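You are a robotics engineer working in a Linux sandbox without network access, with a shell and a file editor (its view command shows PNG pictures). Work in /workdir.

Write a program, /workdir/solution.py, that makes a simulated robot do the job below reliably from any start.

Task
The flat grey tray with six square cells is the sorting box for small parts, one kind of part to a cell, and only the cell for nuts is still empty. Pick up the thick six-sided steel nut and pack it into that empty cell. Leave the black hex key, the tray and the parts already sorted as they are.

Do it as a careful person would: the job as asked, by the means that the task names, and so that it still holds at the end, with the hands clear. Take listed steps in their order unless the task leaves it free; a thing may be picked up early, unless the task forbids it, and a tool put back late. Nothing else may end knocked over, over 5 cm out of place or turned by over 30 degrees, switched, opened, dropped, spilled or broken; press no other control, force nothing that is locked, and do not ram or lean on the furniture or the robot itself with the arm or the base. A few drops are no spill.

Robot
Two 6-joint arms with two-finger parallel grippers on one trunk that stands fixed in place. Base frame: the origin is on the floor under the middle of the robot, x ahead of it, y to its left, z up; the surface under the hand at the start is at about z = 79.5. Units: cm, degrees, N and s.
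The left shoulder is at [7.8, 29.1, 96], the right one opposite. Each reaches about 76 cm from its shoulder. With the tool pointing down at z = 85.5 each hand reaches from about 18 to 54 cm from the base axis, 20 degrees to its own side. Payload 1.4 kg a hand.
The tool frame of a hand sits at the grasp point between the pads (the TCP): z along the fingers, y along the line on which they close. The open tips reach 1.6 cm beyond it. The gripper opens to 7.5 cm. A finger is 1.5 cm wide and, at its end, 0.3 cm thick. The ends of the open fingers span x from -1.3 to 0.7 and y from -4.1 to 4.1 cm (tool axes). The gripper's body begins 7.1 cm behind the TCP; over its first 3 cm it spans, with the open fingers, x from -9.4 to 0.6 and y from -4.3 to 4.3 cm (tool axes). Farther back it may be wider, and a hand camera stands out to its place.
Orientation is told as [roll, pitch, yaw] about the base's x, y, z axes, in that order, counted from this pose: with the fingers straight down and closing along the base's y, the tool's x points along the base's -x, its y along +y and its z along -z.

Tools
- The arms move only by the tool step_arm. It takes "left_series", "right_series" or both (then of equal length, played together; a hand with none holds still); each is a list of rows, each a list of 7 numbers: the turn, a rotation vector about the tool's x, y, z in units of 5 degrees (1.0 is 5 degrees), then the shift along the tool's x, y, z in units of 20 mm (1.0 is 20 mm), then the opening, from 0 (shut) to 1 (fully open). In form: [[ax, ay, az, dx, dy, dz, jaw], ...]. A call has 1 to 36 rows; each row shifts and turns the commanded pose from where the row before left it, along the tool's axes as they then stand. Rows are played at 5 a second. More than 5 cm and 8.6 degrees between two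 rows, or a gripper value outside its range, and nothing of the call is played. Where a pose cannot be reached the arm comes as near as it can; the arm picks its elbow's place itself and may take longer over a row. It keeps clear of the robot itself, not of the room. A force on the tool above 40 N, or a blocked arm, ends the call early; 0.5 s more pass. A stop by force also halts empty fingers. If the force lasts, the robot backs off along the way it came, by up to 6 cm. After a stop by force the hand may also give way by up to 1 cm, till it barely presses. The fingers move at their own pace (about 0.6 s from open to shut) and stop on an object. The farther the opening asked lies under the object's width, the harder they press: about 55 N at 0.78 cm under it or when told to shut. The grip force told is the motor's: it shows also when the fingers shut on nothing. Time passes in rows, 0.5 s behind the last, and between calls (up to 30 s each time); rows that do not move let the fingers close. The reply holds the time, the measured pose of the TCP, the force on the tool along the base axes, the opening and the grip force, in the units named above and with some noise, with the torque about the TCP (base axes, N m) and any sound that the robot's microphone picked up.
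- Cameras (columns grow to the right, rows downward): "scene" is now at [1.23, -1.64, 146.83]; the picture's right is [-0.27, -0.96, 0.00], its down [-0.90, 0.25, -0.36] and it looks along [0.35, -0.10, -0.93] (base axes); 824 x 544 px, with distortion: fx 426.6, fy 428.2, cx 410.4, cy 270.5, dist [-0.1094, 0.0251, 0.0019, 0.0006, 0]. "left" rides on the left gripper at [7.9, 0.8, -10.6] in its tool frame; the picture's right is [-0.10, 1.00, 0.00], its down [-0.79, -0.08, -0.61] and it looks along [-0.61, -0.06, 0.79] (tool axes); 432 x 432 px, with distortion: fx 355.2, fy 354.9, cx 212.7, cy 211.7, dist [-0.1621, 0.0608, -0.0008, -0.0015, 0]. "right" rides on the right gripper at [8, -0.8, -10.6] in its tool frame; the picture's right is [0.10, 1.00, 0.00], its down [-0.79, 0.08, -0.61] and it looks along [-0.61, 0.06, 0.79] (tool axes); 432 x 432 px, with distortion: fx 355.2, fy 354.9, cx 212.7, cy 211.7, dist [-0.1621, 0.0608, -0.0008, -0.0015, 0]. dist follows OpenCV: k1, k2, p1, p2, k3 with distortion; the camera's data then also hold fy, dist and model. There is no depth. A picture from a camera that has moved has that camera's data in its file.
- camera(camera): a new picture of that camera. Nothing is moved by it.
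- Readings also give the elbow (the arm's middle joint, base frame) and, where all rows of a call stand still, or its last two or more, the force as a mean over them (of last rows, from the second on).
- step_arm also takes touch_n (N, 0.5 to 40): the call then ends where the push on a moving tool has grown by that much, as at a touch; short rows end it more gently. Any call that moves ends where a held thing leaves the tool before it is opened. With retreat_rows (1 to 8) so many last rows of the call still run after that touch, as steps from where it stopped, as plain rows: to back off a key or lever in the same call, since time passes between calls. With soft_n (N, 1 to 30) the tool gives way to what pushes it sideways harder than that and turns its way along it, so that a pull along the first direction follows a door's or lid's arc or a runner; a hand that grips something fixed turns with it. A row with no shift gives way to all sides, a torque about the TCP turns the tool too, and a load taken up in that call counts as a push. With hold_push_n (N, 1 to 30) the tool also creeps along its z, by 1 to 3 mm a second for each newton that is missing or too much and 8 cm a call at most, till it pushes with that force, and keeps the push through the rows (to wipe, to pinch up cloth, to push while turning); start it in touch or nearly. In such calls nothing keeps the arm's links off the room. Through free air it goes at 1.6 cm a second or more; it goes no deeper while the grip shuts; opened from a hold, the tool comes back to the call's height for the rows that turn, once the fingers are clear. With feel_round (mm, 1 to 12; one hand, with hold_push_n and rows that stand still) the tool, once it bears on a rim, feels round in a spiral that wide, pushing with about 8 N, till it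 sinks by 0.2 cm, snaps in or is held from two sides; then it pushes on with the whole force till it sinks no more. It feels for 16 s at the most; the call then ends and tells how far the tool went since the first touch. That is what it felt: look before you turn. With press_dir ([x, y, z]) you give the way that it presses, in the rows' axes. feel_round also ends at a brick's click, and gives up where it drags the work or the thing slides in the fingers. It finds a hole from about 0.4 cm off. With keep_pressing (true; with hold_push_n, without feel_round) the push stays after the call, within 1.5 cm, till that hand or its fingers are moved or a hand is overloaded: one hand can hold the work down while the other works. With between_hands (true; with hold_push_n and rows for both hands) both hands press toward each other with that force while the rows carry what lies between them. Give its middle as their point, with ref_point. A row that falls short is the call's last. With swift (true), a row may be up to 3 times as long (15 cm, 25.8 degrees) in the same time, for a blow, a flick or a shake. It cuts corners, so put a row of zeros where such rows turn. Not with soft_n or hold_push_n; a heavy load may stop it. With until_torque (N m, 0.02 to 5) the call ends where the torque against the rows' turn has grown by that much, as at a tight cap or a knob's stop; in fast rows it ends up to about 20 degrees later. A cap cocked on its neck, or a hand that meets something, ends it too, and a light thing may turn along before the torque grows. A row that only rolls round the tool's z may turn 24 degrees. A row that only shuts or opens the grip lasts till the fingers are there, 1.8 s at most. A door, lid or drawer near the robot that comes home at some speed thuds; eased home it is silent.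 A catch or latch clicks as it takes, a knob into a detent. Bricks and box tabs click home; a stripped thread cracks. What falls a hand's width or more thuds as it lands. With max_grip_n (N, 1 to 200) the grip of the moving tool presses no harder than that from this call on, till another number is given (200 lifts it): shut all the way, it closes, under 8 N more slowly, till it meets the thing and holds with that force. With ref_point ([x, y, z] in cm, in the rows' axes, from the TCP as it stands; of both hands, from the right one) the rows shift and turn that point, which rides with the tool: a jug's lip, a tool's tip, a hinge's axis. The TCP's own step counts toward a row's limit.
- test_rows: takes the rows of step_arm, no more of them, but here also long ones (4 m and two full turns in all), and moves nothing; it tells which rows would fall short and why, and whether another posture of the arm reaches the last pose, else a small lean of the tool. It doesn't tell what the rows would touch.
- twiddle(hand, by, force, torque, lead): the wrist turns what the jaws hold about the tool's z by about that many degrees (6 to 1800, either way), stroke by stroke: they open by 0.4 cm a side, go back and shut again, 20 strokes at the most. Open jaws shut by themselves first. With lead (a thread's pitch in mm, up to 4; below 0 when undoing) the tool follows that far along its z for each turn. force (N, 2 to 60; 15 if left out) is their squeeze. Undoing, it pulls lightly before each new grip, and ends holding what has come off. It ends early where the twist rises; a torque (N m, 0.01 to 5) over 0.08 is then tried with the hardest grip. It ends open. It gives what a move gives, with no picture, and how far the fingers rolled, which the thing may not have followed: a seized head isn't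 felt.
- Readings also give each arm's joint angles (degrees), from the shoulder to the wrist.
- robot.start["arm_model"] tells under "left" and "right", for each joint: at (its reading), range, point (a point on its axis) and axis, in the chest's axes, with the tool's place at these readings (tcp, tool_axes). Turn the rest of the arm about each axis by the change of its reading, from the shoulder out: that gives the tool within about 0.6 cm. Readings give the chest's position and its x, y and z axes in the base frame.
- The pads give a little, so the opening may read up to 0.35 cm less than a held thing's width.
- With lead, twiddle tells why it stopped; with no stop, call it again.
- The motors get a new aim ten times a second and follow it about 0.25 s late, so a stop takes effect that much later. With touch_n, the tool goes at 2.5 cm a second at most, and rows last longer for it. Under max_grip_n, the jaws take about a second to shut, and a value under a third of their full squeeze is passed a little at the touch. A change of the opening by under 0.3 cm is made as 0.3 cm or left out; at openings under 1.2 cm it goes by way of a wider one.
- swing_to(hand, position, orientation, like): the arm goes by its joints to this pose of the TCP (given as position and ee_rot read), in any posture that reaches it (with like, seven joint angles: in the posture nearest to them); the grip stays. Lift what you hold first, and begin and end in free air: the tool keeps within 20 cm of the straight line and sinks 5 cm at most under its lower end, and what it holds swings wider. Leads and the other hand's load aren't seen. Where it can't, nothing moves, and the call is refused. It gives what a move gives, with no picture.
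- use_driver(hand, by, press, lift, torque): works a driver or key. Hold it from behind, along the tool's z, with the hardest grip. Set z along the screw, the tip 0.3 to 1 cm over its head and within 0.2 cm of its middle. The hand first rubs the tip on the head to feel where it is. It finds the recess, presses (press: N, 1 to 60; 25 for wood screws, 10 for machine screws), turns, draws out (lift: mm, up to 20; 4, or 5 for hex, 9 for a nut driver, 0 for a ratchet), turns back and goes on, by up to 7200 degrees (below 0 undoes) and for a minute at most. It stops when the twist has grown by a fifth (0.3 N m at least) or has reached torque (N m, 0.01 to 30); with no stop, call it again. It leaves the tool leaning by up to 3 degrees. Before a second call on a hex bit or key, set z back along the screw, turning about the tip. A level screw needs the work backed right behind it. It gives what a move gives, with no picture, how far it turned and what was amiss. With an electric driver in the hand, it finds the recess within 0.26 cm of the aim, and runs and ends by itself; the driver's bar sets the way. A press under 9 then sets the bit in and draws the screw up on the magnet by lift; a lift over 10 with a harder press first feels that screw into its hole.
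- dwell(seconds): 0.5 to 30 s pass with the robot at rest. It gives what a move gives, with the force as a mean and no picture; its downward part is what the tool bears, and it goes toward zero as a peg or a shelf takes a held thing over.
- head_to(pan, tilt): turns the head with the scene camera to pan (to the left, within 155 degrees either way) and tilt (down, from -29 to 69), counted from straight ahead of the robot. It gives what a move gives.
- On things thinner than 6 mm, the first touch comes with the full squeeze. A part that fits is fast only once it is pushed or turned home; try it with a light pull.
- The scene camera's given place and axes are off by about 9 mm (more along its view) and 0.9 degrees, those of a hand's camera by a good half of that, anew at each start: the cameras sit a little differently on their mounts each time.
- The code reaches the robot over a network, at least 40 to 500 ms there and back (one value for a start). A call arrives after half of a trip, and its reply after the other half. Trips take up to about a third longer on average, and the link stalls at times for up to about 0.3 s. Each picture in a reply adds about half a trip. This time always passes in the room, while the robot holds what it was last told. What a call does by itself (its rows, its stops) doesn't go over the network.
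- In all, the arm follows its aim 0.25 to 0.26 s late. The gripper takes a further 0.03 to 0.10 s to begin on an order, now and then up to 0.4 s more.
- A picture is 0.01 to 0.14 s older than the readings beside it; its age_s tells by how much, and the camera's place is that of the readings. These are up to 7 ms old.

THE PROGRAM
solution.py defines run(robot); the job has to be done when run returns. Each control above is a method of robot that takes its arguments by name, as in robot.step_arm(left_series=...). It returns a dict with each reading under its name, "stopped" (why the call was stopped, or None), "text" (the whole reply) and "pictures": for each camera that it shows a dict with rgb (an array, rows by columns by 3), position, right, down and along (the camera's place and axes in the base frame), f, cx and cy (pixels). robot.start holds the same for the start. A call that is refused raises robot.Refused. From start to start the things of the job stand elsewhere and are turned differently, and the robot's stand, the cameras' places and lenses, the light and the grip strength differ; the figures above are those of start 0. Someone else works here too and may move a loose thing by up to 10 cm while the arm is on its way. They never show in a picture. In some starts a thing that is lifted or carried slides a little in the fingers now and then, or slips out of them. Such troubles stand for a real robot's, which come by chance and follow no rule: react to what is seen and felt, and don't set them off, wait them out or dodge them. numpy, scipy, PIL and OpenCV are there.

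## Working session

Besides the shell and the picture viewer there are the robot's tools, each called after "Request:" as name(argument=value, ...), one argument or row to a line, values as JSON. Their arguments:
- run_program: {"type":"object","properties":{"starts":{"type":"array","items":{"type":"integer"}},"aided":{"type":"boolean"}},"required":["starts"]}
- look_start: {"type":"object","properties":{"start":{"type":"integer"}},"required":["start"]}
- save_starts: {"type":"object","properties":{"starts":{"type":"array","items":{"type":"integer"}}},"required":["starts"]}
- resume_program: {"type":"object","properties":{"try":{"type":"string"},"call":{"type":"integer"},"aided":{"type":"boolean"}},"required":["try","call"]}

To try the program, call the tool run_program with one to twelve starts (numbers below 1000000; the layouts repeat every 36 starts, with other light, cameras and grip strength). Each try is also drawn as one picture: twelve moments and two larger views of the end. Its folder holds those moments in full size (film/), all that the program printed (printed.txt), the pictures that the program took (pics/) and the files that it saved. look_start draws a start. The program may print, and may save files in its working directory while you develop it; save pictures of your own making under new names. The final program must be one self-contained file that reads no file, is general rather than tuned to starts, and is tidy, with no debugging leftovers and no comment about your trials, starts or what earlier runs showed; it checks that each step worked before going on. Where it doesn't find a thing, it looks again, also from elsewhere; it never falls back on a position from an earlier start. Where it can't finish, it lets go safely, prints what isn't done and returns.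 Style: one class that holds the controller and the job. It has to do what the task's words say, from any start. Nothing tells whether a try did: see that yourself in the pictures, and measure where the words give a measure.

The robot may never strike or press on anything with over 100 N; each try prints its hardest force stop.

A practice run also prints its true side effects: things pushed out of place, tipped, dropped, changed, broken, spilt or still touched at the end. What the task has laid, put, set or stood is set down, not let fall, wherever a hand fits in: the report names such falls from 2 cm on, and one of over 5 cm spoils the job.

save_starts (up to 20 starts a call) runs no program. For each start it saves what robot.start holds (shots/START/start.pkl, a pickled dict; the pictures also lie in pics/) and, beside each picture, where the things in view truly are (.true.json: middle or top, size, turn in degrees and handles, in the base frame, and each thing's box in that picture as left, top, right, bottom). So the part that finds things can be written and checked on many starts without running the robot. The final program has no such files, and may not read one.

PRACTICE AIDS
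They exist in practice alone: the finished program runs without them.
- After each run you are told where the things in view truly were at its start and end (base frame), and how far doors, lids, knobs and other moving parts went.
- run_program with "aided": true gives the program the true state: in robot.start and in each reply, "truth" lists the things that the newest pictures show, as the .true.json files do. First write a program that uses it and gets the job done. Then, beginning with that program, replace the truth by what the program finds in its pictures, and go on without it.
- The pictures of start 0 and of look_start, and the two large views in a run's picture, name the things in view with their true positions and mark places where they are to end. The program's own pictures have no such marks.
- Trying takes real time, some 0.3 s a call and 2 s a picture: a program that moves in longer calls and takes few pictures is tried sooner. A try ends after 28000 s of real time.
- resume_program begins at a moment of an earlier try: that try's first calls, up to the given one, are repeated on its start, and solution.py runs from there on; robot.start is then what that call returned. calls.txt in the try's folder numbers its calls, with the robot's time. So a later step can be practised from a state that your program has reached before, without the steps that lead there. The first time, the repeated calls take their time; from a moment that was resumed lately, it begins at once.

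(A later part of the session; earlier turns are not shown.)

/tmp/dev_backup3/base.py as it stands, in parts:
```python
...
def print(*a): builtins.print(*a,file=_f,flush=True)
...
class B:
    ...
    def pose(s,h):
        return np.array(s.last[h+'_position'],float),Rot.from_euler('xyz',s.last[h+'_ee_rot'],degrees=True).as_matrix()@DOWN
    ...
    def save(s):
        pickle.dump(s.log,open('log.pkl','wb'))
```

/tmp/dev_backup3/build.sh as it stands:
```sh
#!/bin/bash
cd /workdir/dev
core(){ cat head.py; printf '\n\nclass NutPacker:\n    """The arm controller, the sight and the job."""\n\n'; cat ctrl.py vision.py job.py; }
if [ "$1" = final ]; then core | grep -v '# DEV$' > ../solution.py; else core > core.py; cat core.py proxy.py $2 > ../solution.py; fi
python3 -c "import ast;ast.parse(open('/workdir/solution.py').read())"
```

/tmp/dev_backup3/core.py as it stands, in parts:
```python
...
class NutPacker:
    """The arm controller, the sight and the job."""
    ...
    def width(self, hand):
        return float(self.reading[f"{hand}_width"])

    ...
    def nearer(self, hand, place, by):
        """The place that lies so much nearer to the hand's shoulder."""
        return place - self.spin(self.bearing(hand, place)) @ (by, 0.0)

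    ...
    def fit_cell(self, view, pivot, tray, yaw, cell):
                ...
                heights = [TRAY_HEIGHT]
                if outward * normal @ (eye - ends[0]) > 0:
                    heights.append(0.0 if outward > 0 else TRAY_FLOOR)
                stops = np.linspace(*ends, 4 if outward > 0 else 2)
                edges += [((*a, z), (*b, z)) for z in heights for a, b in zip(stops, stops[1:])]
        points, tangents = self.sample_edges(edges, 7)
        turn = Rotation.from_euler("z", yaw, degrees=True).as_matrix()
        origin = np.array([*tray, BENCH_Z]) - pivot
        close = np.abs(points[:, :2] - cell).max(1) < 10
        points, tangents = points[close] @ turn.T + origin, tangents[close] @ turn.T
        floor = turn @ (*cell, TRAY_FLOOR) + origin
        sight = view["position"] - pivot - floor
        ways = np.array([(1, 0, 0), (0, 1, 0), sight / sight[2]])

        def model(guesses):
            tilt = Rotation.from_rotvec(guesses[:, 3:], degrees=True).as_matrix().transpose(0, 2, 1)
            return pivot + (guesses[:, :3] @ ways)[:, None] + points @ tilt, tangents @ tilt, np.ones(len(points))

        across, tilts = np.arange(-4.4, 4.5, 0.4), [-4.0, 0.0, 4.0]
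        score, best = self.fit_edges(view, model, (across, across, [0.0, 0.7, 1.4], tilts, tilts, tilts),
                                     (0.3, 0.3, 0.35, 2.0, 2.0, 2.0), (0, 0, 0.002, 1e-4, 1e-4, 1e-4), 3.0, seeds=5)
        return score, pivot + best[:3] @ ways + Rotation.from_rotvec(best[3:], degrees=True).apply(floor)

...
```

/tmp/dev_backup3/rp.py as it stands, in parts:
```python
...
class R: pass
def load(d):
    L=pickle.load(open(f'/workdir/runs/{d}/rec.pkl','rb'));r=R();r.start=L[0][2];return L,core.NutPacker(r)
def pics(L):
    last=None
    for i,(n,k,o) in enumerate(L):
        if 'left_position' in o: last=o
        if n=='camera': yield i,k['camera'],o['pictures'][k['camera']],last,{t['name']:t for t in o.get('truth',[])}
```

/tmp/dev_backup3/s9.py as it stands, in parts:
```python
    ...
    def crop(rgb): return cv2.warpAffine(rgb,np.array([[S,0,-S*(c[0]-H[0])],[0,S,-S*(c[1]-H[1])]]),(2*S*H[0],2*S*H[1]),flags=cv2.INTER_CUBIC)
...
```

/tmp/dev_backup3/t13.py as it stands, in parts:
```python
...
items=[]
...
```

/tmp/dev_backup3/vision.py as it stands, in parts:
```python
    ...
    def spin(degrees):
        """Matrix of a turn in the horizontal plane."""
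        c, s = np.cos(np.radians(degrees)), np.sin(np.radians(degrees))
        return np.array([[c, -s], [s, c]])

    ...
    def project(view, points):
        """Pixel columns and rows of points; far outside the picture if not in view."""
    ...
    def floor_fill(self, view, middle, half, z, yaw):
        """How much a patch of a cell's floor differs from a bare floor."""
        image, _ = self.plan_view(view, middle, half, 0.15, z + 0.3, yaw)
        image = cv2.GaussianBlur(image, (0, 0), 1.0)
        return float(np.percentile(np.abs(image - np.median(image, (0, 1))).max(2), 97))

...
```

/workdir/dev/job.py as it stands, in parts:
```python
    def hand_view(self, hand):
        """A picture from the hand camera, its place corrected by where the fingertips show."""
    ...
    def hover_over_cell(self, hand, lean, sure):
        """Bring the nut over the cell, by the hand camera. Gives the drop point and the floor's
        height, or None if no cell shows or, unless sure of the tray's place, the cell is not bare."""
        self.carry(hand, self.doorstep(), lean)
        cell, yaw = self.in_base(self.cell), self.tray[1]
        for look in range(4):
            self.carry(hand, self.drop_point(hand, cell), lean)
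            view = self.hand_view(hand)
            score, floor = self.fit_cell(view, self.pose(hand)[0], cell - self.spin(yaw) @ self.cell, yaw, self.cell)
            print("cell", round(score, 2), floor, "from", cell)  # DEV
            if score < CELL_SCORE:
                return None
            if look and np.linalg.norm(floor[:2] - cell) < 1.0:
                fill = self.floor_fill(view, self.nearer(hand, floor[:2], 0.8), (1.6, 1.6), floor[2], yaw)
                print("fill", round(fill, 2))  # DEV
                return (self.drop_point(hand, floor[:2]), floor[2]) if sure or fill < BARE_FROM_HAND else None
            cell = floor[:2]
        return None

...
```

View /workdir/runs/017_start102/film.png

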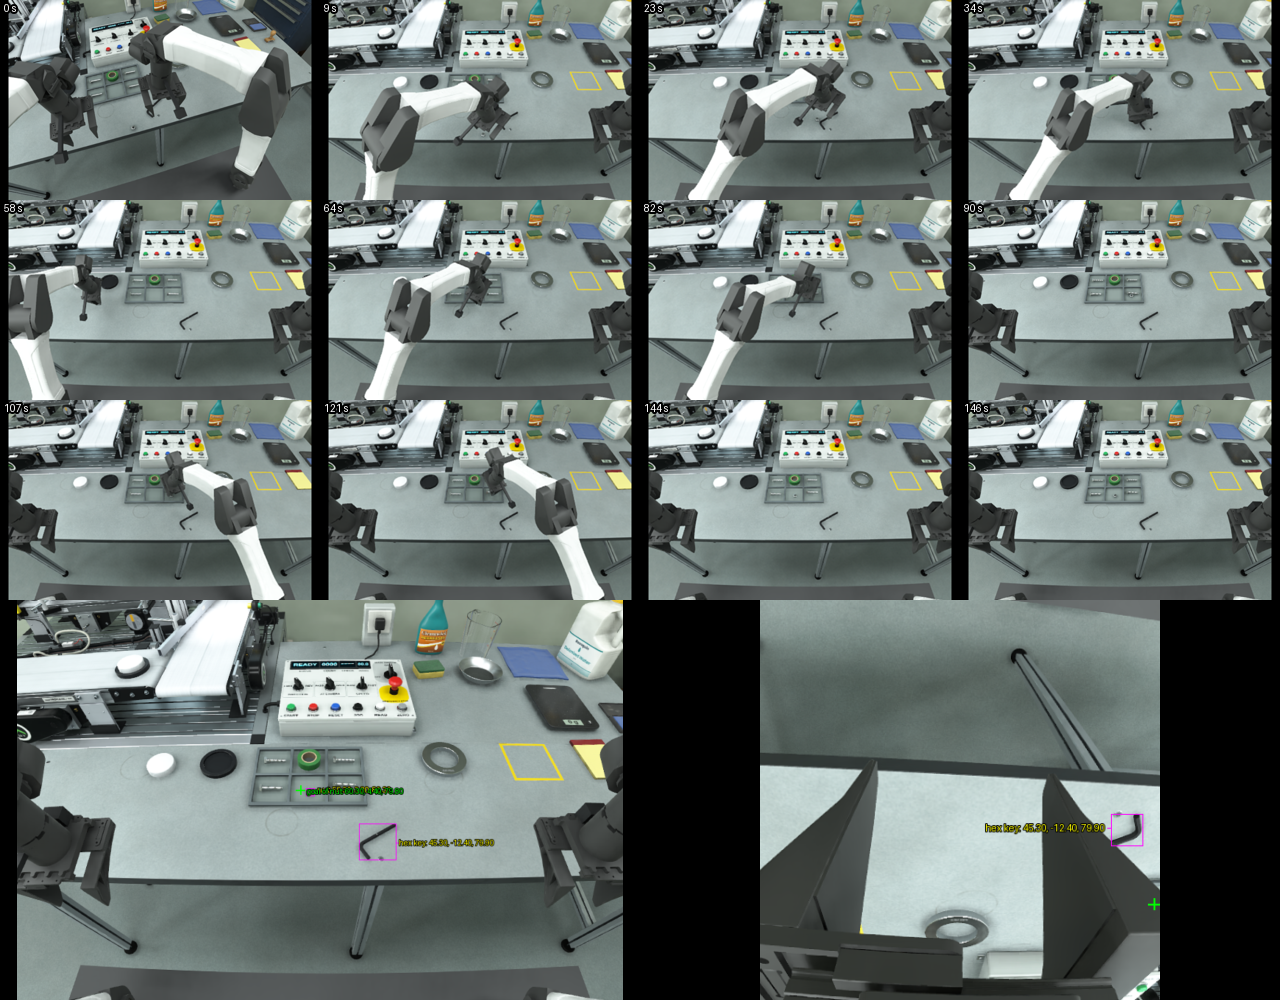

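```bash
cd /workdir/runs/017_start102; ls . pics; cut -c1-170 calls.txt | head -120
```

```text
.:
calls.txt
film
film.png
pics
printed.txt
solution.py

pics:
000_left.json
000_left.png
000_right.json
000_right.png
000_scene.json
000_scene.png
003_scene.json
003_scene.png
005_left.json
005_left.png
008_left.json
008_left.png
013_scene.json
013_scene.png
016_left.json
016_left.png
018_left.json
018_left.png
030_left.json
030_left.png
036_left.json
036_left.png
038_left.json
038_left.png
041_left.json
041_left.png
046_scene.json
046_scene.png
050_left.json
050_left.png
052_left.json
052_left.png
055_left.json
055_left.png
072_scene.json
072_scene.png
075_right.json
075_right.png
077_right.json
077_right.png
088_right.json
088_right.png
100_right.json
100_right.png
106_right.json
106_right.png
108_right.json
108_right.png
125_scene.json
125_scene.png
1 2.6 s step_arm
2 3.9 s head_to
3 4.0 s camera
4 8.9 s step_arm
5 9.0 s camera
6 10.7 s step_arm
7 10.8 s camera
8 12.5 s step_arm
9 16.1 s step_arm
10 17.2 s head_to
11 17.3 s camera
12 22.7 s step_arm
13 22.9 s camera
14 25.9 s step_arm
15 26.0 s camera
16 27.3 s step_arm
17 28.3 s step_arm
18 29.3 s step_arm
19 30.3 s step_arm
20 31.3 s step_arm
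21 32.2 s step_arm
22 33.2 s step_arm
23 34.2 s step_arm
24 35.2 s step_arm
25 35.3 s camera
26 37.1 s step_arm
27 38.7 s step_arm
28 44.1 s step_arm
29 45.9 s step_arm
30 46.0 s camera
31 48.3 s step_arm
32 48.4 s camera
33 50.0 s step_arm
34 50.1 s camera
35 52.9 s step_arm
36 57.5 s step_arm
37 58.6 s head_to
38 58.7 s camera
39 64.4 s step_arm
40 66.2 s step_arm
41 66.3 s camera
42 68.4 s step_arm
43 68.5 s camera
44 70.1 s step_arm
45 70.2 s camera
46 71.8 s step_arm
47 73.4 s step_arm
48 74.5 s step_arm
49 75.4 s step_arm
50 76.4 s step_arm
51 77.4 s step_arm
52 78.4 s step_arm
53 79.4 s step_arm
54 80.4 s step_arm
55 82.0 s step_arm
56 83.8 s step_arm
57 88.4 s step_arm
58 89.5 s head_to
59 89.5 s camera
60 95.0 s step_arm
61 95.1 s camera
62 98.0 s step_arm
63 98.0 s camera
64 99.6 s step_arm
65 100.7 s step_arm
66 101.7 s step_arm
67 102.7 s step_arm
68 103.7 s step_arm
69 104.7 s step_arm
70 105.7 s step_arm
71 106.7 s step_arm
72 106.8 s camera
73 108.2 s step_arm
74 109.2 s step_arm
75 110.2 s step_arm
76 111.2 s step_arm
77 112.2 s step_arm
78 113.3 s step_arm
79 114.3 s step_arm
80 115.3 s step_arm
81 116.3 s step_arm
82 117.3 s step_arm
83 117.4 s camera
84 119.2 s step_arm
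85 120.6 s step_arm
86 122.8 s step_arm
87 124.6 s step_arm
88 124.7 s camera
89 126.5 s step_arm
90 126.5 s camera
91 128.1 s step_arm
92 129.5 s step_arm
93 130.5 s step_arm
94 131.5 s step_arm
95 132.5 s step_arm
96 133.5 s step_arm
97 134.5 s step_arm
98 135.5 s step_arm
99 136.5 s step_arm
100 138.1 s step_arm
101 139.6 s step_arm
102 144.2 s step_arm
103 145.3 s head_to
104 145.4 s camera
```

```bash
cd /workdir/runs/017_start102/pics; python3 - <<'E'
from PIL import Image, ImageDraw
names=['030_left','036_left','038_left','041_left','050_left','052_left','055_left','075_right','077_right','088_right','100_right','108_right']
W=432
im=Image.new('RGB',(W*4,W*3))
for i,n in enumerate(names):
    a=Image.open(n+'.png').convert('RGB'); ImageDraw.Draw(a).text((4,4),n,fill=(255,255,0)); im.paste(a,((i%4)*W,(i//4)*W))
im.save('/tmp/m102.png')
a=Image.open('072_scene.png').crop((290,180,510,300)).resize((1100,600),Image.BICUBIC); a.save('/tmp/m102b.png')
E
```

```text
(no output)
```

View /tmp/m102.png

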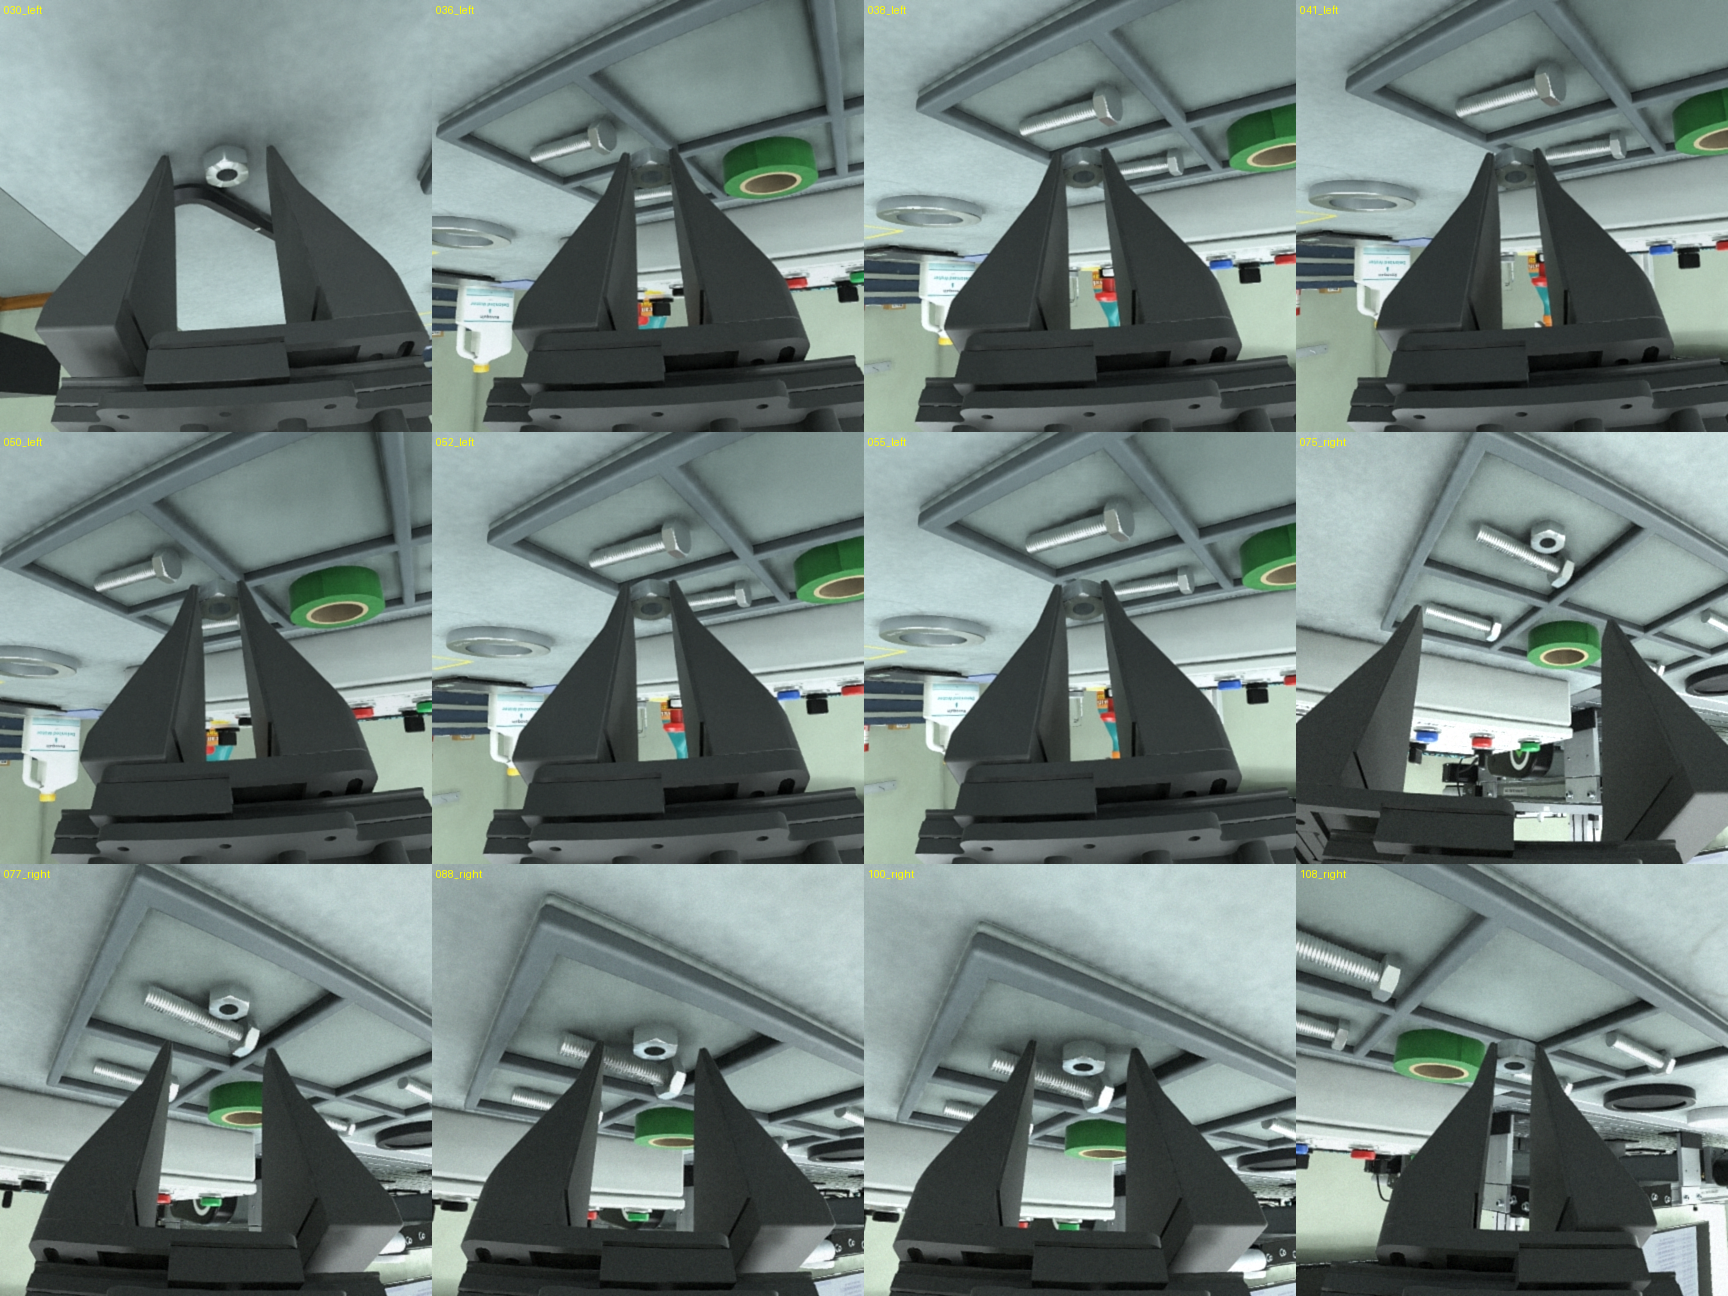

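View /tmp/m102b.png

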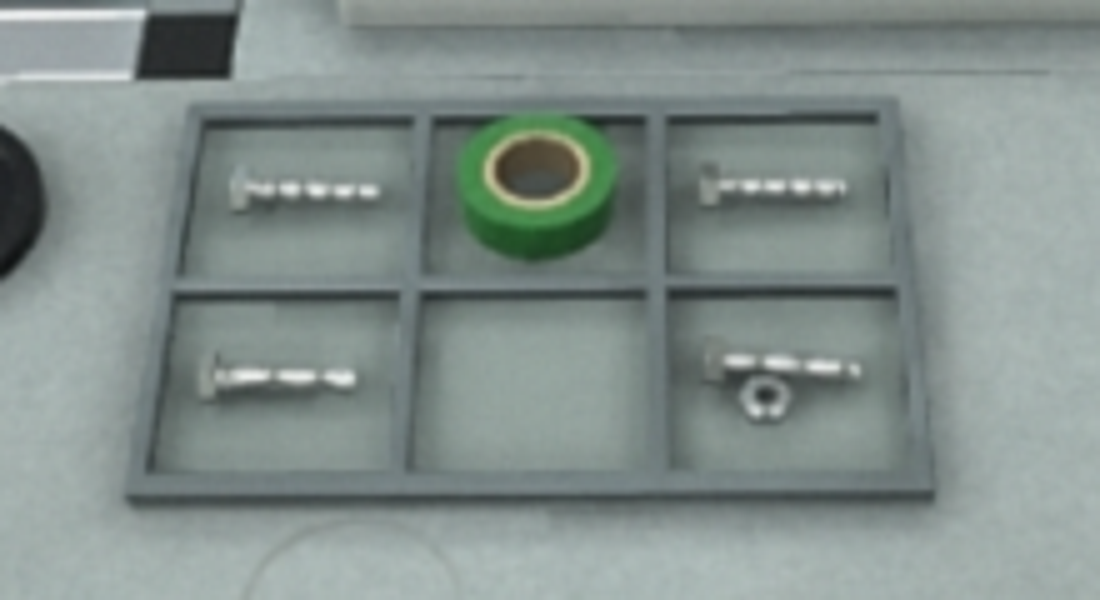

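```bash
cd /workdir/dev; cp ../solution.py /tmp/final_v1.py; ./build.sh dev; cat proxy.py rp.py summ.py; ls ../runs | tr '\n' ' ' | cut -c1-3000; cat mkds.py
```

```text
# ---- recording for development
import pickle as _pk
_run=run
class _Rec:
    def __init__(s,r): s._r=r; s.start=r.start; s.Refused=r.Refused; s.log=[]
    def __getattr__(s,n):
        f=getattr(s._r,n)
        def g(**k):
            o=f(**k); s.log.append((n,k,{a:b for a,b in o.items() if a!='text'})); return o
        return g
_f=open('out.txt','w')
import builtins as _b
def print(*a): _b.print(*a,file=_f,flush=True)
def run(robot):
    np.set_printoptions(precision=2,suppress=True)
    r=_Rec(robot); r.log.append(('start',{},{a:b for a,b in robot.start.items() if a!='pictures'}))
    try: _run(r)
    finally: _pk.dump(r.log,open('rec.pkl','wb'))
import importlib.util,pickle,numpy as np,cv2,glob,time,sys
sp=importlib.util.spec_from_file_location('core','/workdir/dev/core.py');core=importlib.util.module_from_spec(sp);sp.loader.exec_module(core)
from scipy.spatial.transform import Rotation
np.set_printoptions(precision=2,suppress=True,linewidth=200)
class R: pass
def load(d):
    L=pickle.load(open(f'/workdir/runs/{d}/rec.pkl','rb'));r=R();r.start=L[0][2];return L,core.NutPacker(r)
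def pics(L):
    last=None
    for i,(n,k,o) in enumerate(L):
        if 'left_position' in o: last=o
        if n=='camera': yield i,k['camera'],o['pictures'][k['camera']],last,{t['name']:t for t in o.get('truth',[])}
import sys,re,glob,pickle,numpy as np
for d in sorted(glob.glob(f'/workdir/runs/{sys.argv[1]}_*'),key=lambda s:int(s.split('start')[-1])):
    t=open(d+'/out.txt').read()
    g=lambda k:' '.join(re.findall(rf'^{k} (\S+)',t,re.M))
    touch=re.findall(r'^touch \S+ (\S+)',t,re.M)
    L=pickle.load(open(d+'/rec.pkl','rb'))
    w=[];low=9;q=99
    for n,k,o in L:
        for h in('left','right'):
            if h+'_series' in k:
                q=min(q,o[h+'_joint angles'][3])
                if k[h+'_series'][-1][6]==0: w.append(o[h+'_width'])
    print(d.split('/')[-1],'nut',g('nut'),'| along',*touch,'| cell',g('cell'),'| fill',g('fill'),'| set',g('set'),'| chg',g('changes'),'| w',min(w or [0]),max(w or [0]),'q4',q,'|',[s[:30] for s in re.findall(r'Setback: (.*)',t)],t.strip().split('\n')[-1][:8])
003_start7 004_start8 005_start0 005_start25 005_start8 006_start0 006_start25 006_start8 007_start0 007_start1 007_start10 007_start11 007_start2 007_start3 007_start4 007_start5 007_start6 007_start7 007_start8 007_start9 008_start11 008_start12 008_start13 008_start14 008_start15 008_start16 008_start17 008_start18 008_start19 008_start20 008_start6 008_start7 009_start21 009_start22 009_start23 009_start24 009_start25 009_start26 009_start27 009_start28 009_start29 009_start30 009_start31 009_start32 010_start1 010_start10 010_start2 010_start3 010_start33 010_start34 010_start35 010_start4 010_start5 010_start9 011_start42 011_start43 011_start44 011_start47 011_start52 011_start66 011_start69 011_start70 012_start42 013_start1 013_start3 013_start34 013_start4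 013_start42 013_start9 014_start1 014_start17 014_start3 014_start34 014_start42 014_start9 015_start78 015_start79 015_start80 015_start81 015_start82 015_start83 015_start84 015_start85 015_start86 015_start87 015_start88 015_start89 016_start100 016_start101 016_start90 016_start91 016_start92 016_start93 016_start94 016_start95 016_start96 016_start97 016_start98 016_start99 017_start102 017_start103 017_start104 017_start105 017_start106 017_start107 017_start108 017_start109 017_start110 017_start111 017_start112 017_start113 
# dataset of hand views used for nut fits (camera place corrected as in the run)
from rp import *
import re,multiprocessing as mp
cv2.setNumThreads(1)
def one(d):
    L,P=load(d);out=[]
    t=open(f'/workdir/runs/{d}/out.txt').read()
    fits=re.findall(r'^(nut|cell) (\S+) \[([^\]]*)\](.*)\n(touch.*)?',t,re.M)
    hp=[p for p in pics(L) if p[1]!='scene']
    if len(hp)!=len(fits):
        hp=[p for p in hp if p[3][p[1]+'_width']>2.2];fits=[f for f in fits if f[0]=='nut']
        if len(hp)!=len(fits): print('skip',d);return []
    for k,((i,cam,v,last,tr),f) in enumerate(zip(hp,fits)):
        if f[0]!='nut' or (k>40 and d!="013_start9"): continue
        P.reading=last;P.opening[cam]=P.width(cam)
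        class Rb:
            def camera(s,camera): return {'pictures':{cam:v}}
        P.robot=Rb();view=P.hand_view(cam)
        pt,ax=P.pose(cam)
        stage=2 if f[4] else 0 if P.width(cam)>6 else 1
        nxt=L[i+1] if i+1<len(L) else None
        gw=nxt[2][cam+'_width'] if nxt and nxt[0]=='step_arm' and nxt[1].get(cam+'_series',[[1]])[-1][-1]==0 else None
        out.append(dict(d=d,k=k,view=view,pt=pt,ax=ax,stage=stage,level=float(f[4].split()[1]) if f[4] else 79.5,score=float(f[1]),place=np.array(f[2].split(),float),true=tr.get('nut'),grip=gw,lean=np.degrees(np.arccos(-ax[2,2]))))
    return out
if __name__=='__main__':
    ds=[d.split('/')[-1] for a in sys.argv[2:] for d in sorted(glob.glob(f'/workdir/runs/{a}'))]
    with mp.Pool(2) as p: A=[x for o in p.imap(one,ds) for x in o]
    pickle.dump(A,open(sys.argv[1],'wb'));print(len(A))
```

Request:
run_program(
  starts=[102],
)

```text
start 102: the program ran to its end; ended at 129 s after 94 calls; force stops 0; side effects: none; picture: runs/018_start102/film.png
truly, at the start (base frame, cm): nut middle [38.3, 0.0, 79.9], turned -46.0 degrees; middle front tray well top [60.3, 4.3, 79.8], turned -90.0 degrees; hex key middle [45.3, -12.4, 79.9], turned 121.0 degrees; bolt middle [60.2, -4.9, 80.8], turned -90.0 degrees; bolt middle [60.3, 13.7, 80.8], turned -90.0 degrees; six-well puck tray middle [65.0, 4.3, 80.1], turned -90.0 degrees; bolt middle [69.8, -4.9, 80.8], turned -90.0 degrees
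truly, at the end (base frame, cm): nut middle [60.2, 4.3, 80.3], turned -29.0 degrees; middle front tray well top [60.5, 4.5, 79.8], turned -90.0 degrees; hex key middle [45.3, -12.4, 79.9], turned 121.0 degrees
truly, parts that move: stop button slides from 0 (shut) to 4 (open) mm: -0 at the start, -0 to -0 on the way, -0 at the end; reset button slides from 0 (shut) to 4 (open) mm: -0 at the start, -0 to -0 on the way, -0 at the end; start button slides from 0 (shut) to 4 (open) mm: -0 at the start, -0 to -0 on the way, -0 at the end; jog button slides from 0 (shut) to 4 (open) mm: -0 at the start, -0 to -0 on the way, -0 at the end; read button slides from 0 (shut) to 4 (open) mm: -0 at the start, -0 to -0 on the way, -0 at the end; zero button slides from 0 (shut) to 4 (open) mm: -0 at the start, -0 to -0 on the way, -0 at the end
```

```bash
cd /workdir/runs; cat 018_start102/out.txt; echo; grep -h "^cell" 01[0-5]_*/out.txt | head -150 | python3 -c "
import sys,re,numpy as np
for l in sys.stdin:
    m=re.findall(r'\[([^\]]*)\]',l)
    if len(m)==2:
        a=np.array(m[0].split(),float);b=np.array(m[1].split(),float);d=a[:2]-b
        if np.linalg.norm(d)>2: print(l.strip(),d)
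"
```

```text
spots [(0.52, array([38.45, -1.5 ])), (0.18, array([ 40.85, -13.8 ]))]
survey [38.45 -1.5 ] (array([64.6,  2.2]), 0.5) [-4.75  0.  ]
fetch {'left': 18, 'right': 18} {'left': 31, 'right': 34} left left
nut 0.54 [38.68  1.45] 10 False
nut 0.48 [38.83  1.41] 15 False
nut 0.40 [38.93  1.07] 13 False
touch 79.45 0.29 -0.1
cell 0.34 [60.44 -3.51 79.1 ] from [59.85  2.16]
cell 0.31 [60.72 -4.26 79.26] from [60.44 -3.51]
fill 0.8
cell 0.35 [60.3  -3.46 79.15] from [59.85  2.16]
cell 0.32 [60.81 -4.34 79.11] from [60.3  -3.46]
cell 0.33 [60.85 -4.4  79.12] from [60.81 -4.34]
fill 0.8
set 0.1 [59.74 -3.74 79.8 ]
spots [(0.19, array([ 41.  , -13.65]))]
changes 0.26 [60.76 -5.18]
survey [60.76 -5.18] (array([64.6,  2.2]), 0.5) [-4.75  0.  ]
fetch {'left': 53, 'right': 42} {'left': 31, 'right': 34} right right
nut 0.56 [59.11 -4.44] 28 False 0.14 [59.5  -4.15] -13 True
nut 0.57 [59.08 -4.37] -32 False 0.21 [59.6  -3.52] -153 True
nut 0.56 [58.55 -4.61] -28 False
touch 80.47 -1.06 0.03
nut 0.56 [59.34 -4.29] -28 False
touch 79.9 0.34 -0.01
cell 0.41 [60.75  4.35 79.85] from [59.85  2.16]
cell 0.36 [60.62  4.68 79.87] from [60.75  4.35]
fill 0.07
set 0.1 [59.56  3.99 80.56]
spots [(0.2, array([ 40.85, -13.8 ]))]
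changes 0.29 [61.21 -5.03] 0.27 [60.7   2.47] 0.09 [64.33 15.55]
survey [60.7   2.47] (array([64.6,  2.2]), 0.5) [-4.75  0.  ]
Done: the nut lies in the tray's empty cell.

cell 0.36 [55.4  -5.02 79.88] from [56.65 -7.2 ] [-1.25  2.18]
cell 0.34 [53.91 -0.77 79.48] from [52.05  0.2 ] [ 1.86 -0.97]
cell 0.37 [55.43 -4.97 79.86] from [55.45 -7.2 ] [-0.02  2.23]
cell 0.35 [59.94 -3.04 79.43] from [60.65 -9.2 ] [-0.71  6.16]
cell 0.31 [ 60.54 -11.52  79.27] from [60.65 -9.2 ] [-0.11 -2.32]
cell 0.33 [ 66.72 -11.99  80.93] from [ 64.25 -13.32] [2.47 1.33]
cell 0.36 [61.29 -5.18 80.4 ] from [60.25 -7.12] [1.04 1.94]
cell 0.39 [ 66.14 -12.59  79.39] from [ 63.65 -13.8 ] [2.49 1.21]
cell 0.32 [55.84 -0.62 79.36] from [52.85 -0.6 ] [ 2.99 -0.02]
```

```bash
cd /workdir/runs; grep -l "59.94 -3.04" */out.txt; grep -h "^fill" 0*/out.txt | sort -k2 -n | awk '{printf "%s ",$2}'; echo; f=$(grep -l "59.94 -3.04" */out.txt); cat $f | cut -c1-150 | head -50; cat 017_start102/pics/036_left.json; nproc
```

```text
014_start42/out.txt
0.03 0.03 0.04 0.04 0.04 0.05 0.05 0.05 0.05 0.05 0.05 0.05 0.05 0.05 0.05 0.05 0.05 0.06 0.06 0.06 0.06 0.06 0.06 0.06 0.06 0.06 0.06 0.06 0.06 0.06 0.06 0.06 0.07 0.07 0.07 0.07 0.07 0.07 0.07 0.07 0.08 0.08 0.08 0.08 0.08 0.08 0.08 0.09 0.09 0.09 0.1 0.1 0.1 0.11 0.11 0.11 0.12 0.14 0.16 0.19 0.21 0.67 0.68 0.72 0.8 0.8 
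spots [(0.4, array([52.25,  7.2 ])), (0.14, array([ 41.6, -15.6]))]
survey [52.25  7.2 ] (array([65.4, -9.2]), 0.0) [-4.75  0.  ]
fetch {'left': 23, 'right': 40} {'left': 44, 'right': 27} right right
TRUE [51.1, 5.6, 79.9] 0 -165.0
nut 0.45 [51.28  4.46] -47 False
nut 0.42 [51.32  4.62] -44 False
nut 0.43 [51.34  4.72] 21 False
touch 79.32 0.01 0.04
Setback: injected drop.
spots [(0.15, array([ 41.6, -15.6]))]
changes 0.25 [51.45  1.75]
survey [51.45  1.75] (array([65.4, -9.2]), 0.0) [-4.75  0.  ]
fetch {'left': 27, 'right': 32} {'left': 44, 'right': 27} right right
TRUE [51.1, 0.7, 80.3] 90 177.0
nut 0.23 [50.84 -0.59] -1 True 0.20 [50.23 -0.57] -41 False
nut 0.30 [51.27 -0.5 ] -3 True 0.20 [51.31 -0.34] -30 False
nut 0.45 [51.52 -0.26] -183 True
touch 79.43 0.23 0.25
cell 0.35 [59.94 -3.04 79.43] from [60.65 -9.2 ]
cell 0.31 [60.48 -1.93 79.1 ] from [59.94 -3.04]
cell 0.32 [60.44 -2.02 79.13] from [60.48 -1.93]
fill 0.68
cell 0.31 [ 60.54 -11.52  79.27] from [60.65 -9.2 ]
cell 0.34 [ 60.57 -11.58  79.13] from [ 60.54 -11.52]
fill 0.06
set 0.21 [ 60.61 -11.64  79.85]
spots [(0.14, array([ 41.6, -15.6]))]
changes 0.25 [60.9  -9.35]
survey [60.9  -9.35] (array([65.4, -9.2]), 0.0) [-4.75  0.  ]
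Done: the nut lies in the tray's empty cell.
{"position": [47.57, 9.1, 89.96], "right": [0.5354, 0.8431, 0.0505], "down": [0.2847, -0.2364, 0.929], "along": [0.7951, -0.483, -0.3666], "f": 355.2, "cx": 212.7, "cy": 211.7, "fy": 354.9, "dist": [-0.1621, 0.0608, -0.0008, -0.0015, 0], "model": "radial", "age_s": 0.033}2
```

```bash
cd /workdir/dev; cat > mkcell.py <<'E'
from rp import *
import re,os,multiprocessing as mp
cv2.setNumThreads(1)
def one(d):
    if not os.path.exists(f'/workdir/runs/{d}/rec.pkl'): return []
    L,P=load(d);out=[]
    t=open(f'/workdir/runs/{d}/out.txt').read()
    fits=re.findall(r'^cell (\S+) \[([^\]]*)\] from \[([^\]]*)\](?:\nfill (\S+))?',t,re.M)
    m=re.search(r'^survey .*array\(\[([^\]]*)\]\), (\S+)\) \[([^\]]*)\]',t,re.M)
    if not m or not fits: return []
    tray=np.array(m[1].replace(',',' ').split(),float);yaw=float(m[2]);cell=np.array(m[3].split(),float)
    hp=[p for p in pics(L) if p[1]!='scene'];views=[]
    for i,cam,v,last,tr in hp[:40]:
        P.reading=last;w=P.width(cam);P.opening[cam]=w if w>2.2 else 0
        class Rb:
            def camera(s,camera): return {'pictures':{cam:v}}
        P.robot=Rb();view=P.hand_view(cam)
        if w<=2.2: views.append((view,P.pose(cam)[0],cam))
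    if len(views)!=len(fits): print('skip',d,len(views),len(fits));return []
    head=tray+P.spin(yaw)@cell
    good=[(np.array(f[1].split(),float),v[2]) for f,v in zip(fits,views) if f[3] and float(f[3])<0.35]
    for f,(view,pt,cam) in zip(fits,views):
        g=[a for a,c in good if c==cam]
        true=g[0] if g else np.array([60.5,5.6,79.2]) if d=='018_start102' else None
        if true is None: continue
        frm=np.array(f[2].split(),float)
        out.append(dict(d=d,view=view,pt=pt,cam=cam,head=head,yaw=yaw,cell=cell,true=true,first=np.linalg.norm(frm-head)<0.05,score=float(f[0])))
    return out
if __name__=='__main__':
    ds=[d.split('/')[-1] for d in sorted(glob.glob('/workdir/runs/0*'))]
    ds=[d for d in ds if d[:3]>='007']
    with mp.Pool(2) as p: A=[x for o in p.imap(one,ds) for x in o]
    pickle.dump(A,open('/tmp/cellds.pkl','wb'));print(len(A),sum(a['first'] for a in A))
    D=np.array([a['true'][:2]-a['head'] for a in A if a['first']]);print(D.mean(0),D.std(0),np.abs(D).max(0))
    print(np.sort(np.linalg.norm(D,axis=1))[-12:])
E
time python3 mkcell.py
```

```text
skip 010_start3 3 2
skip 010_start2 3 2
skip 010_start4 3 2
skip 013_start9 0 4
128 57
[0.5  0.22] [1.21 1.4 ] [3.11 3.44]
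[2.57 2.61 2.64 2.72 2.79 2.84 2.87 2.89 3.13 3.27 3.5  3.5 ]
real	0m7.992s
user	0m12.280s
sys	0m1.881s
```

```bash
cd /workdir/dev; cat > t17.py <<'E'
from rp import *
import multiprocessing as mp,inspect,textwrap
cv2.setNumThreads(1)
A=[a for a in pickle.load(open('/tmp/cellds.pkl','rb')) if a['first']]
L,P=load('018_start102')
src=textwrap.dedent(inspect.getsource(core.NutPacker.fit_cell))
def variant(close,doubt):
    s=src.replace('.max(1) < 10','.max(1) < %s'%close).replace('(0, 0, 0.002,','(%s, %s, 0.002,'%(doubt,doubt))
    g=dict(vars(core));exec(s,g);return g['fit_cell']
V={'cur':variant(10,0),'d2':variant(10,0.002),'w15':variant(15,0),'w15d2':variant(15,0.002)}
def one(a):
    r={}
    for n,f in V.items():
        o=[]
        for off in [None,(0,3.8),(0,-3.8)]:
            near=a['head'] if off is None else a['true'][:2]+off
            s,fl=f(P,a['view'],a['pt'],near-P.spin(a['yaw'])@a['cell'],a['yaw'],a['cell'])
            o.append((s,np.linalg.norm(fl[:2]-a['true'][:2])))
        r[n]=o
    return r
if __name__=='__main__':
    with mp.Pool(2) as p: R=p.map(one,A)
    pickle.dump(R,open('/tmp/t17.pkl','wb'))
    for n in V:
        x=np.array([r[n] for r in R]);ok=x[...,1]<3
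        print(n,'wrong',(~ok).sum(0),'min score ok',[round(x[ok[:,k],k,0].min(),2) for k in range(3)],'err p50,max',np.median(x[ok][:,1]).round(2),x[ok][:,1].max().round(2),'wrong scores',x[~ok][:,0].round(2))
E
time python3 t17.py
```

```text
cur wrong [ 3  7 11] min score ok [np.float64(0.27), np.float64(0.25), np.float64(0.27)] err p50,max 0.29 1.15 wrong scores [0.32 0.33 0.31 0.29 0.3  0.3  0.35 0.36 0.36 0.35 0.35 0.37 0.32 0.36 0.29 0.34 0.39 0.34 0.34 0.35 0.35]
d2 wrong [1 6 6] min score ok [np.float64(0.26), np.float64(0.21), np.float64(0.23)] err p50,max 0.29 1.39 wrong scores [0.29 0.25 0.25 0.31 0.3  0.3  0.27 0.31 0.3  0.34 0.29 0.3  0.31]
w15 wrong [0 0 2] min score ok [np.float64(0.2), np.float64(0.19), np.float64(0.2)] err p50,max 0.28 1.1 wrong scores [0.28 0.23]
w15d2 wrong [0 2 0] min score ok [np.float64(0.17), np.float64(0.16), np.float64(0.17)] err p50,max 0.3 2.62 wrong scores [0.18 0.23]
real	6m47.263s
user	11m44.467s
sys	0m18.179s
```

```bash
cd /workdir/dev; cat > t18.py <<'E'
from rp import *
import multiprocessing as mp,inspect,textwrap
from PIL import Image,ImageDraw
cv2.setNumThreads(1)
A=pickle.load(open('/tmp/cellds.pkl','rb'))
L,P=load('018_start102')
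src=textwrap.dedent(inspect.getsource(core.NutPacker.fit_cell))
g=dict(vars(core));exec(src.replace('.max(1) < 10','.max(1) < 15'),g);F=g['fit_cell']
def one(a):
    s,fl=F(P,a['view'],a['pt'],a['true'][:2]-P.spin(a['yaw'])@a['cell'],a['yaw'],a['cell'])
    mid=P.nearer(a['cam'],fl[:2],0.8)
    return s,fl,P.floor_fill(a['view'],mid,(1.6,1.6),fl[2],a['yaw']),mid
def null(a):
    near=a['pt'][:2]+(0.5,0)
    s,fl=F(P,a['view'],a['pt'],near-P.spin(0)@np.array([-4.75,0]),0.,np.array([-4.75,0]))
    return s,fl[:2]-near,a['d']
if __name__=='__main__':
    B=[a for a in A if not a['first'] and np.linalg.norm(a['pt'][:2]-a['true'][:2])<3.5]
    with mp.Pool(2) as p: R=p.map(one,B)
    print('scores',np.sort([r[0] for r in R]).round(2))
    print('dz',np.sort([r[1][2]-a['true'][2] for r,a in zip(R,B)]).round(2))
    print('dxy',np.sort([np.linalg.norm(r[1][:2]-a['true'][:2]) for r,a in zip(R,B)]).round(2)[-10:])
    o=np.argsort([-r[2] for r in R]);print('fill',[(round(R[i][2],2),B[i]['d']) for i in o[:8]])
    im=Image.new('RGB',(432*3,432*2))
    for k,i in enumerate(o[:6]):
        a=Image.fromarray(B[i]['view']['rgb']);d=ImageDraw.Draw(a)
        c=R[i][3]+np.array([(-1,-1),(1,-1),(1,1),(-1,1),(-1,-1)])*1.6
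        u,v=P.project(B[i]['view'],np.c_[c,np.full(5,R[i][1][2]+0.3)]);d.line(list(zip(u.tolist(),v.tolist())),fill=(255,0,0));d.text((4,4),f"{B[i]['d']} {R[i][2]:.2f}",fill=(255,255,0))
        im.paste(a,((k%3)*432,(k//3)*432))
    im.save('/tmp/fill.png')
E
time python3 t18.py; ls /tmp/*.pkl
```

```text
scores [0.2  0.21 0.21 0.21 0.22 0.22 0.22 0.22 0.23 0.23 0.23 0.23 0.23 0.23 0.24 0.24 0.24 0.24 0.24 0.24 0.24 0.24 0.24 0.24 0.24 0.24 0.24 0.25 0.25 0.25 0.25 0.25 0.25 0.25 0.26 0.26 0.26 0.26 0.26
 0.26 0.26 0.26 0.26 0.26 0.26 0.26 0.27 0.27 0.27 0.27 0.27 0.27 0.27 0.27 0.27 0.28 0.28 0.28 0.28 0.28 0.28 0.29 0.29 0.3 ]
dz [-0.17 -0.12 -0.11 -0.1  -0.09 -0.09 -0.08 -0.08 -0.07 -0.06 -0.05 -0.05 -0.05 -0.05 -0.04 -0.04 -0.04 -0.04 -0.03 -0.03 -0.02 -0.02 -0.01 -0.01 -0.01 -0.    0.    0.01  0.02  0.02  0.02  0.03  0.03
  0.04  0.04  0.04  0.05  0.05  0.07  0.09  0.11  0.11  0.11  0.12  0.12  0.17  0.31  0.44  0.48  0.48  0.49  0.49  0.5   0.5   0.54  0.56  0.57  0.57  0.58  0.59  0.6   0.74  0.78  0.8 ]
dxy [0.69 0.72 0.8  0.81 0.84 0.84 0.84 0.97 0.97 1.06]
fill [(0.27, '008_start11'), (0.23, '015_start83'), (0.19, '009_start27'), (0.14, '011_start69'), (0.12, '009_start29'), (0.11, '009_start24'), (0.11, '015_start83'), (0.11, '009_start28')]
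/tmp/cellds.pkl
/tmp/fit7.pkl
/tmp/nutds.pkl
/tmp/t17.pkl
real	0m47.519s
user	1m30.042s
sys	0m2.051s
```

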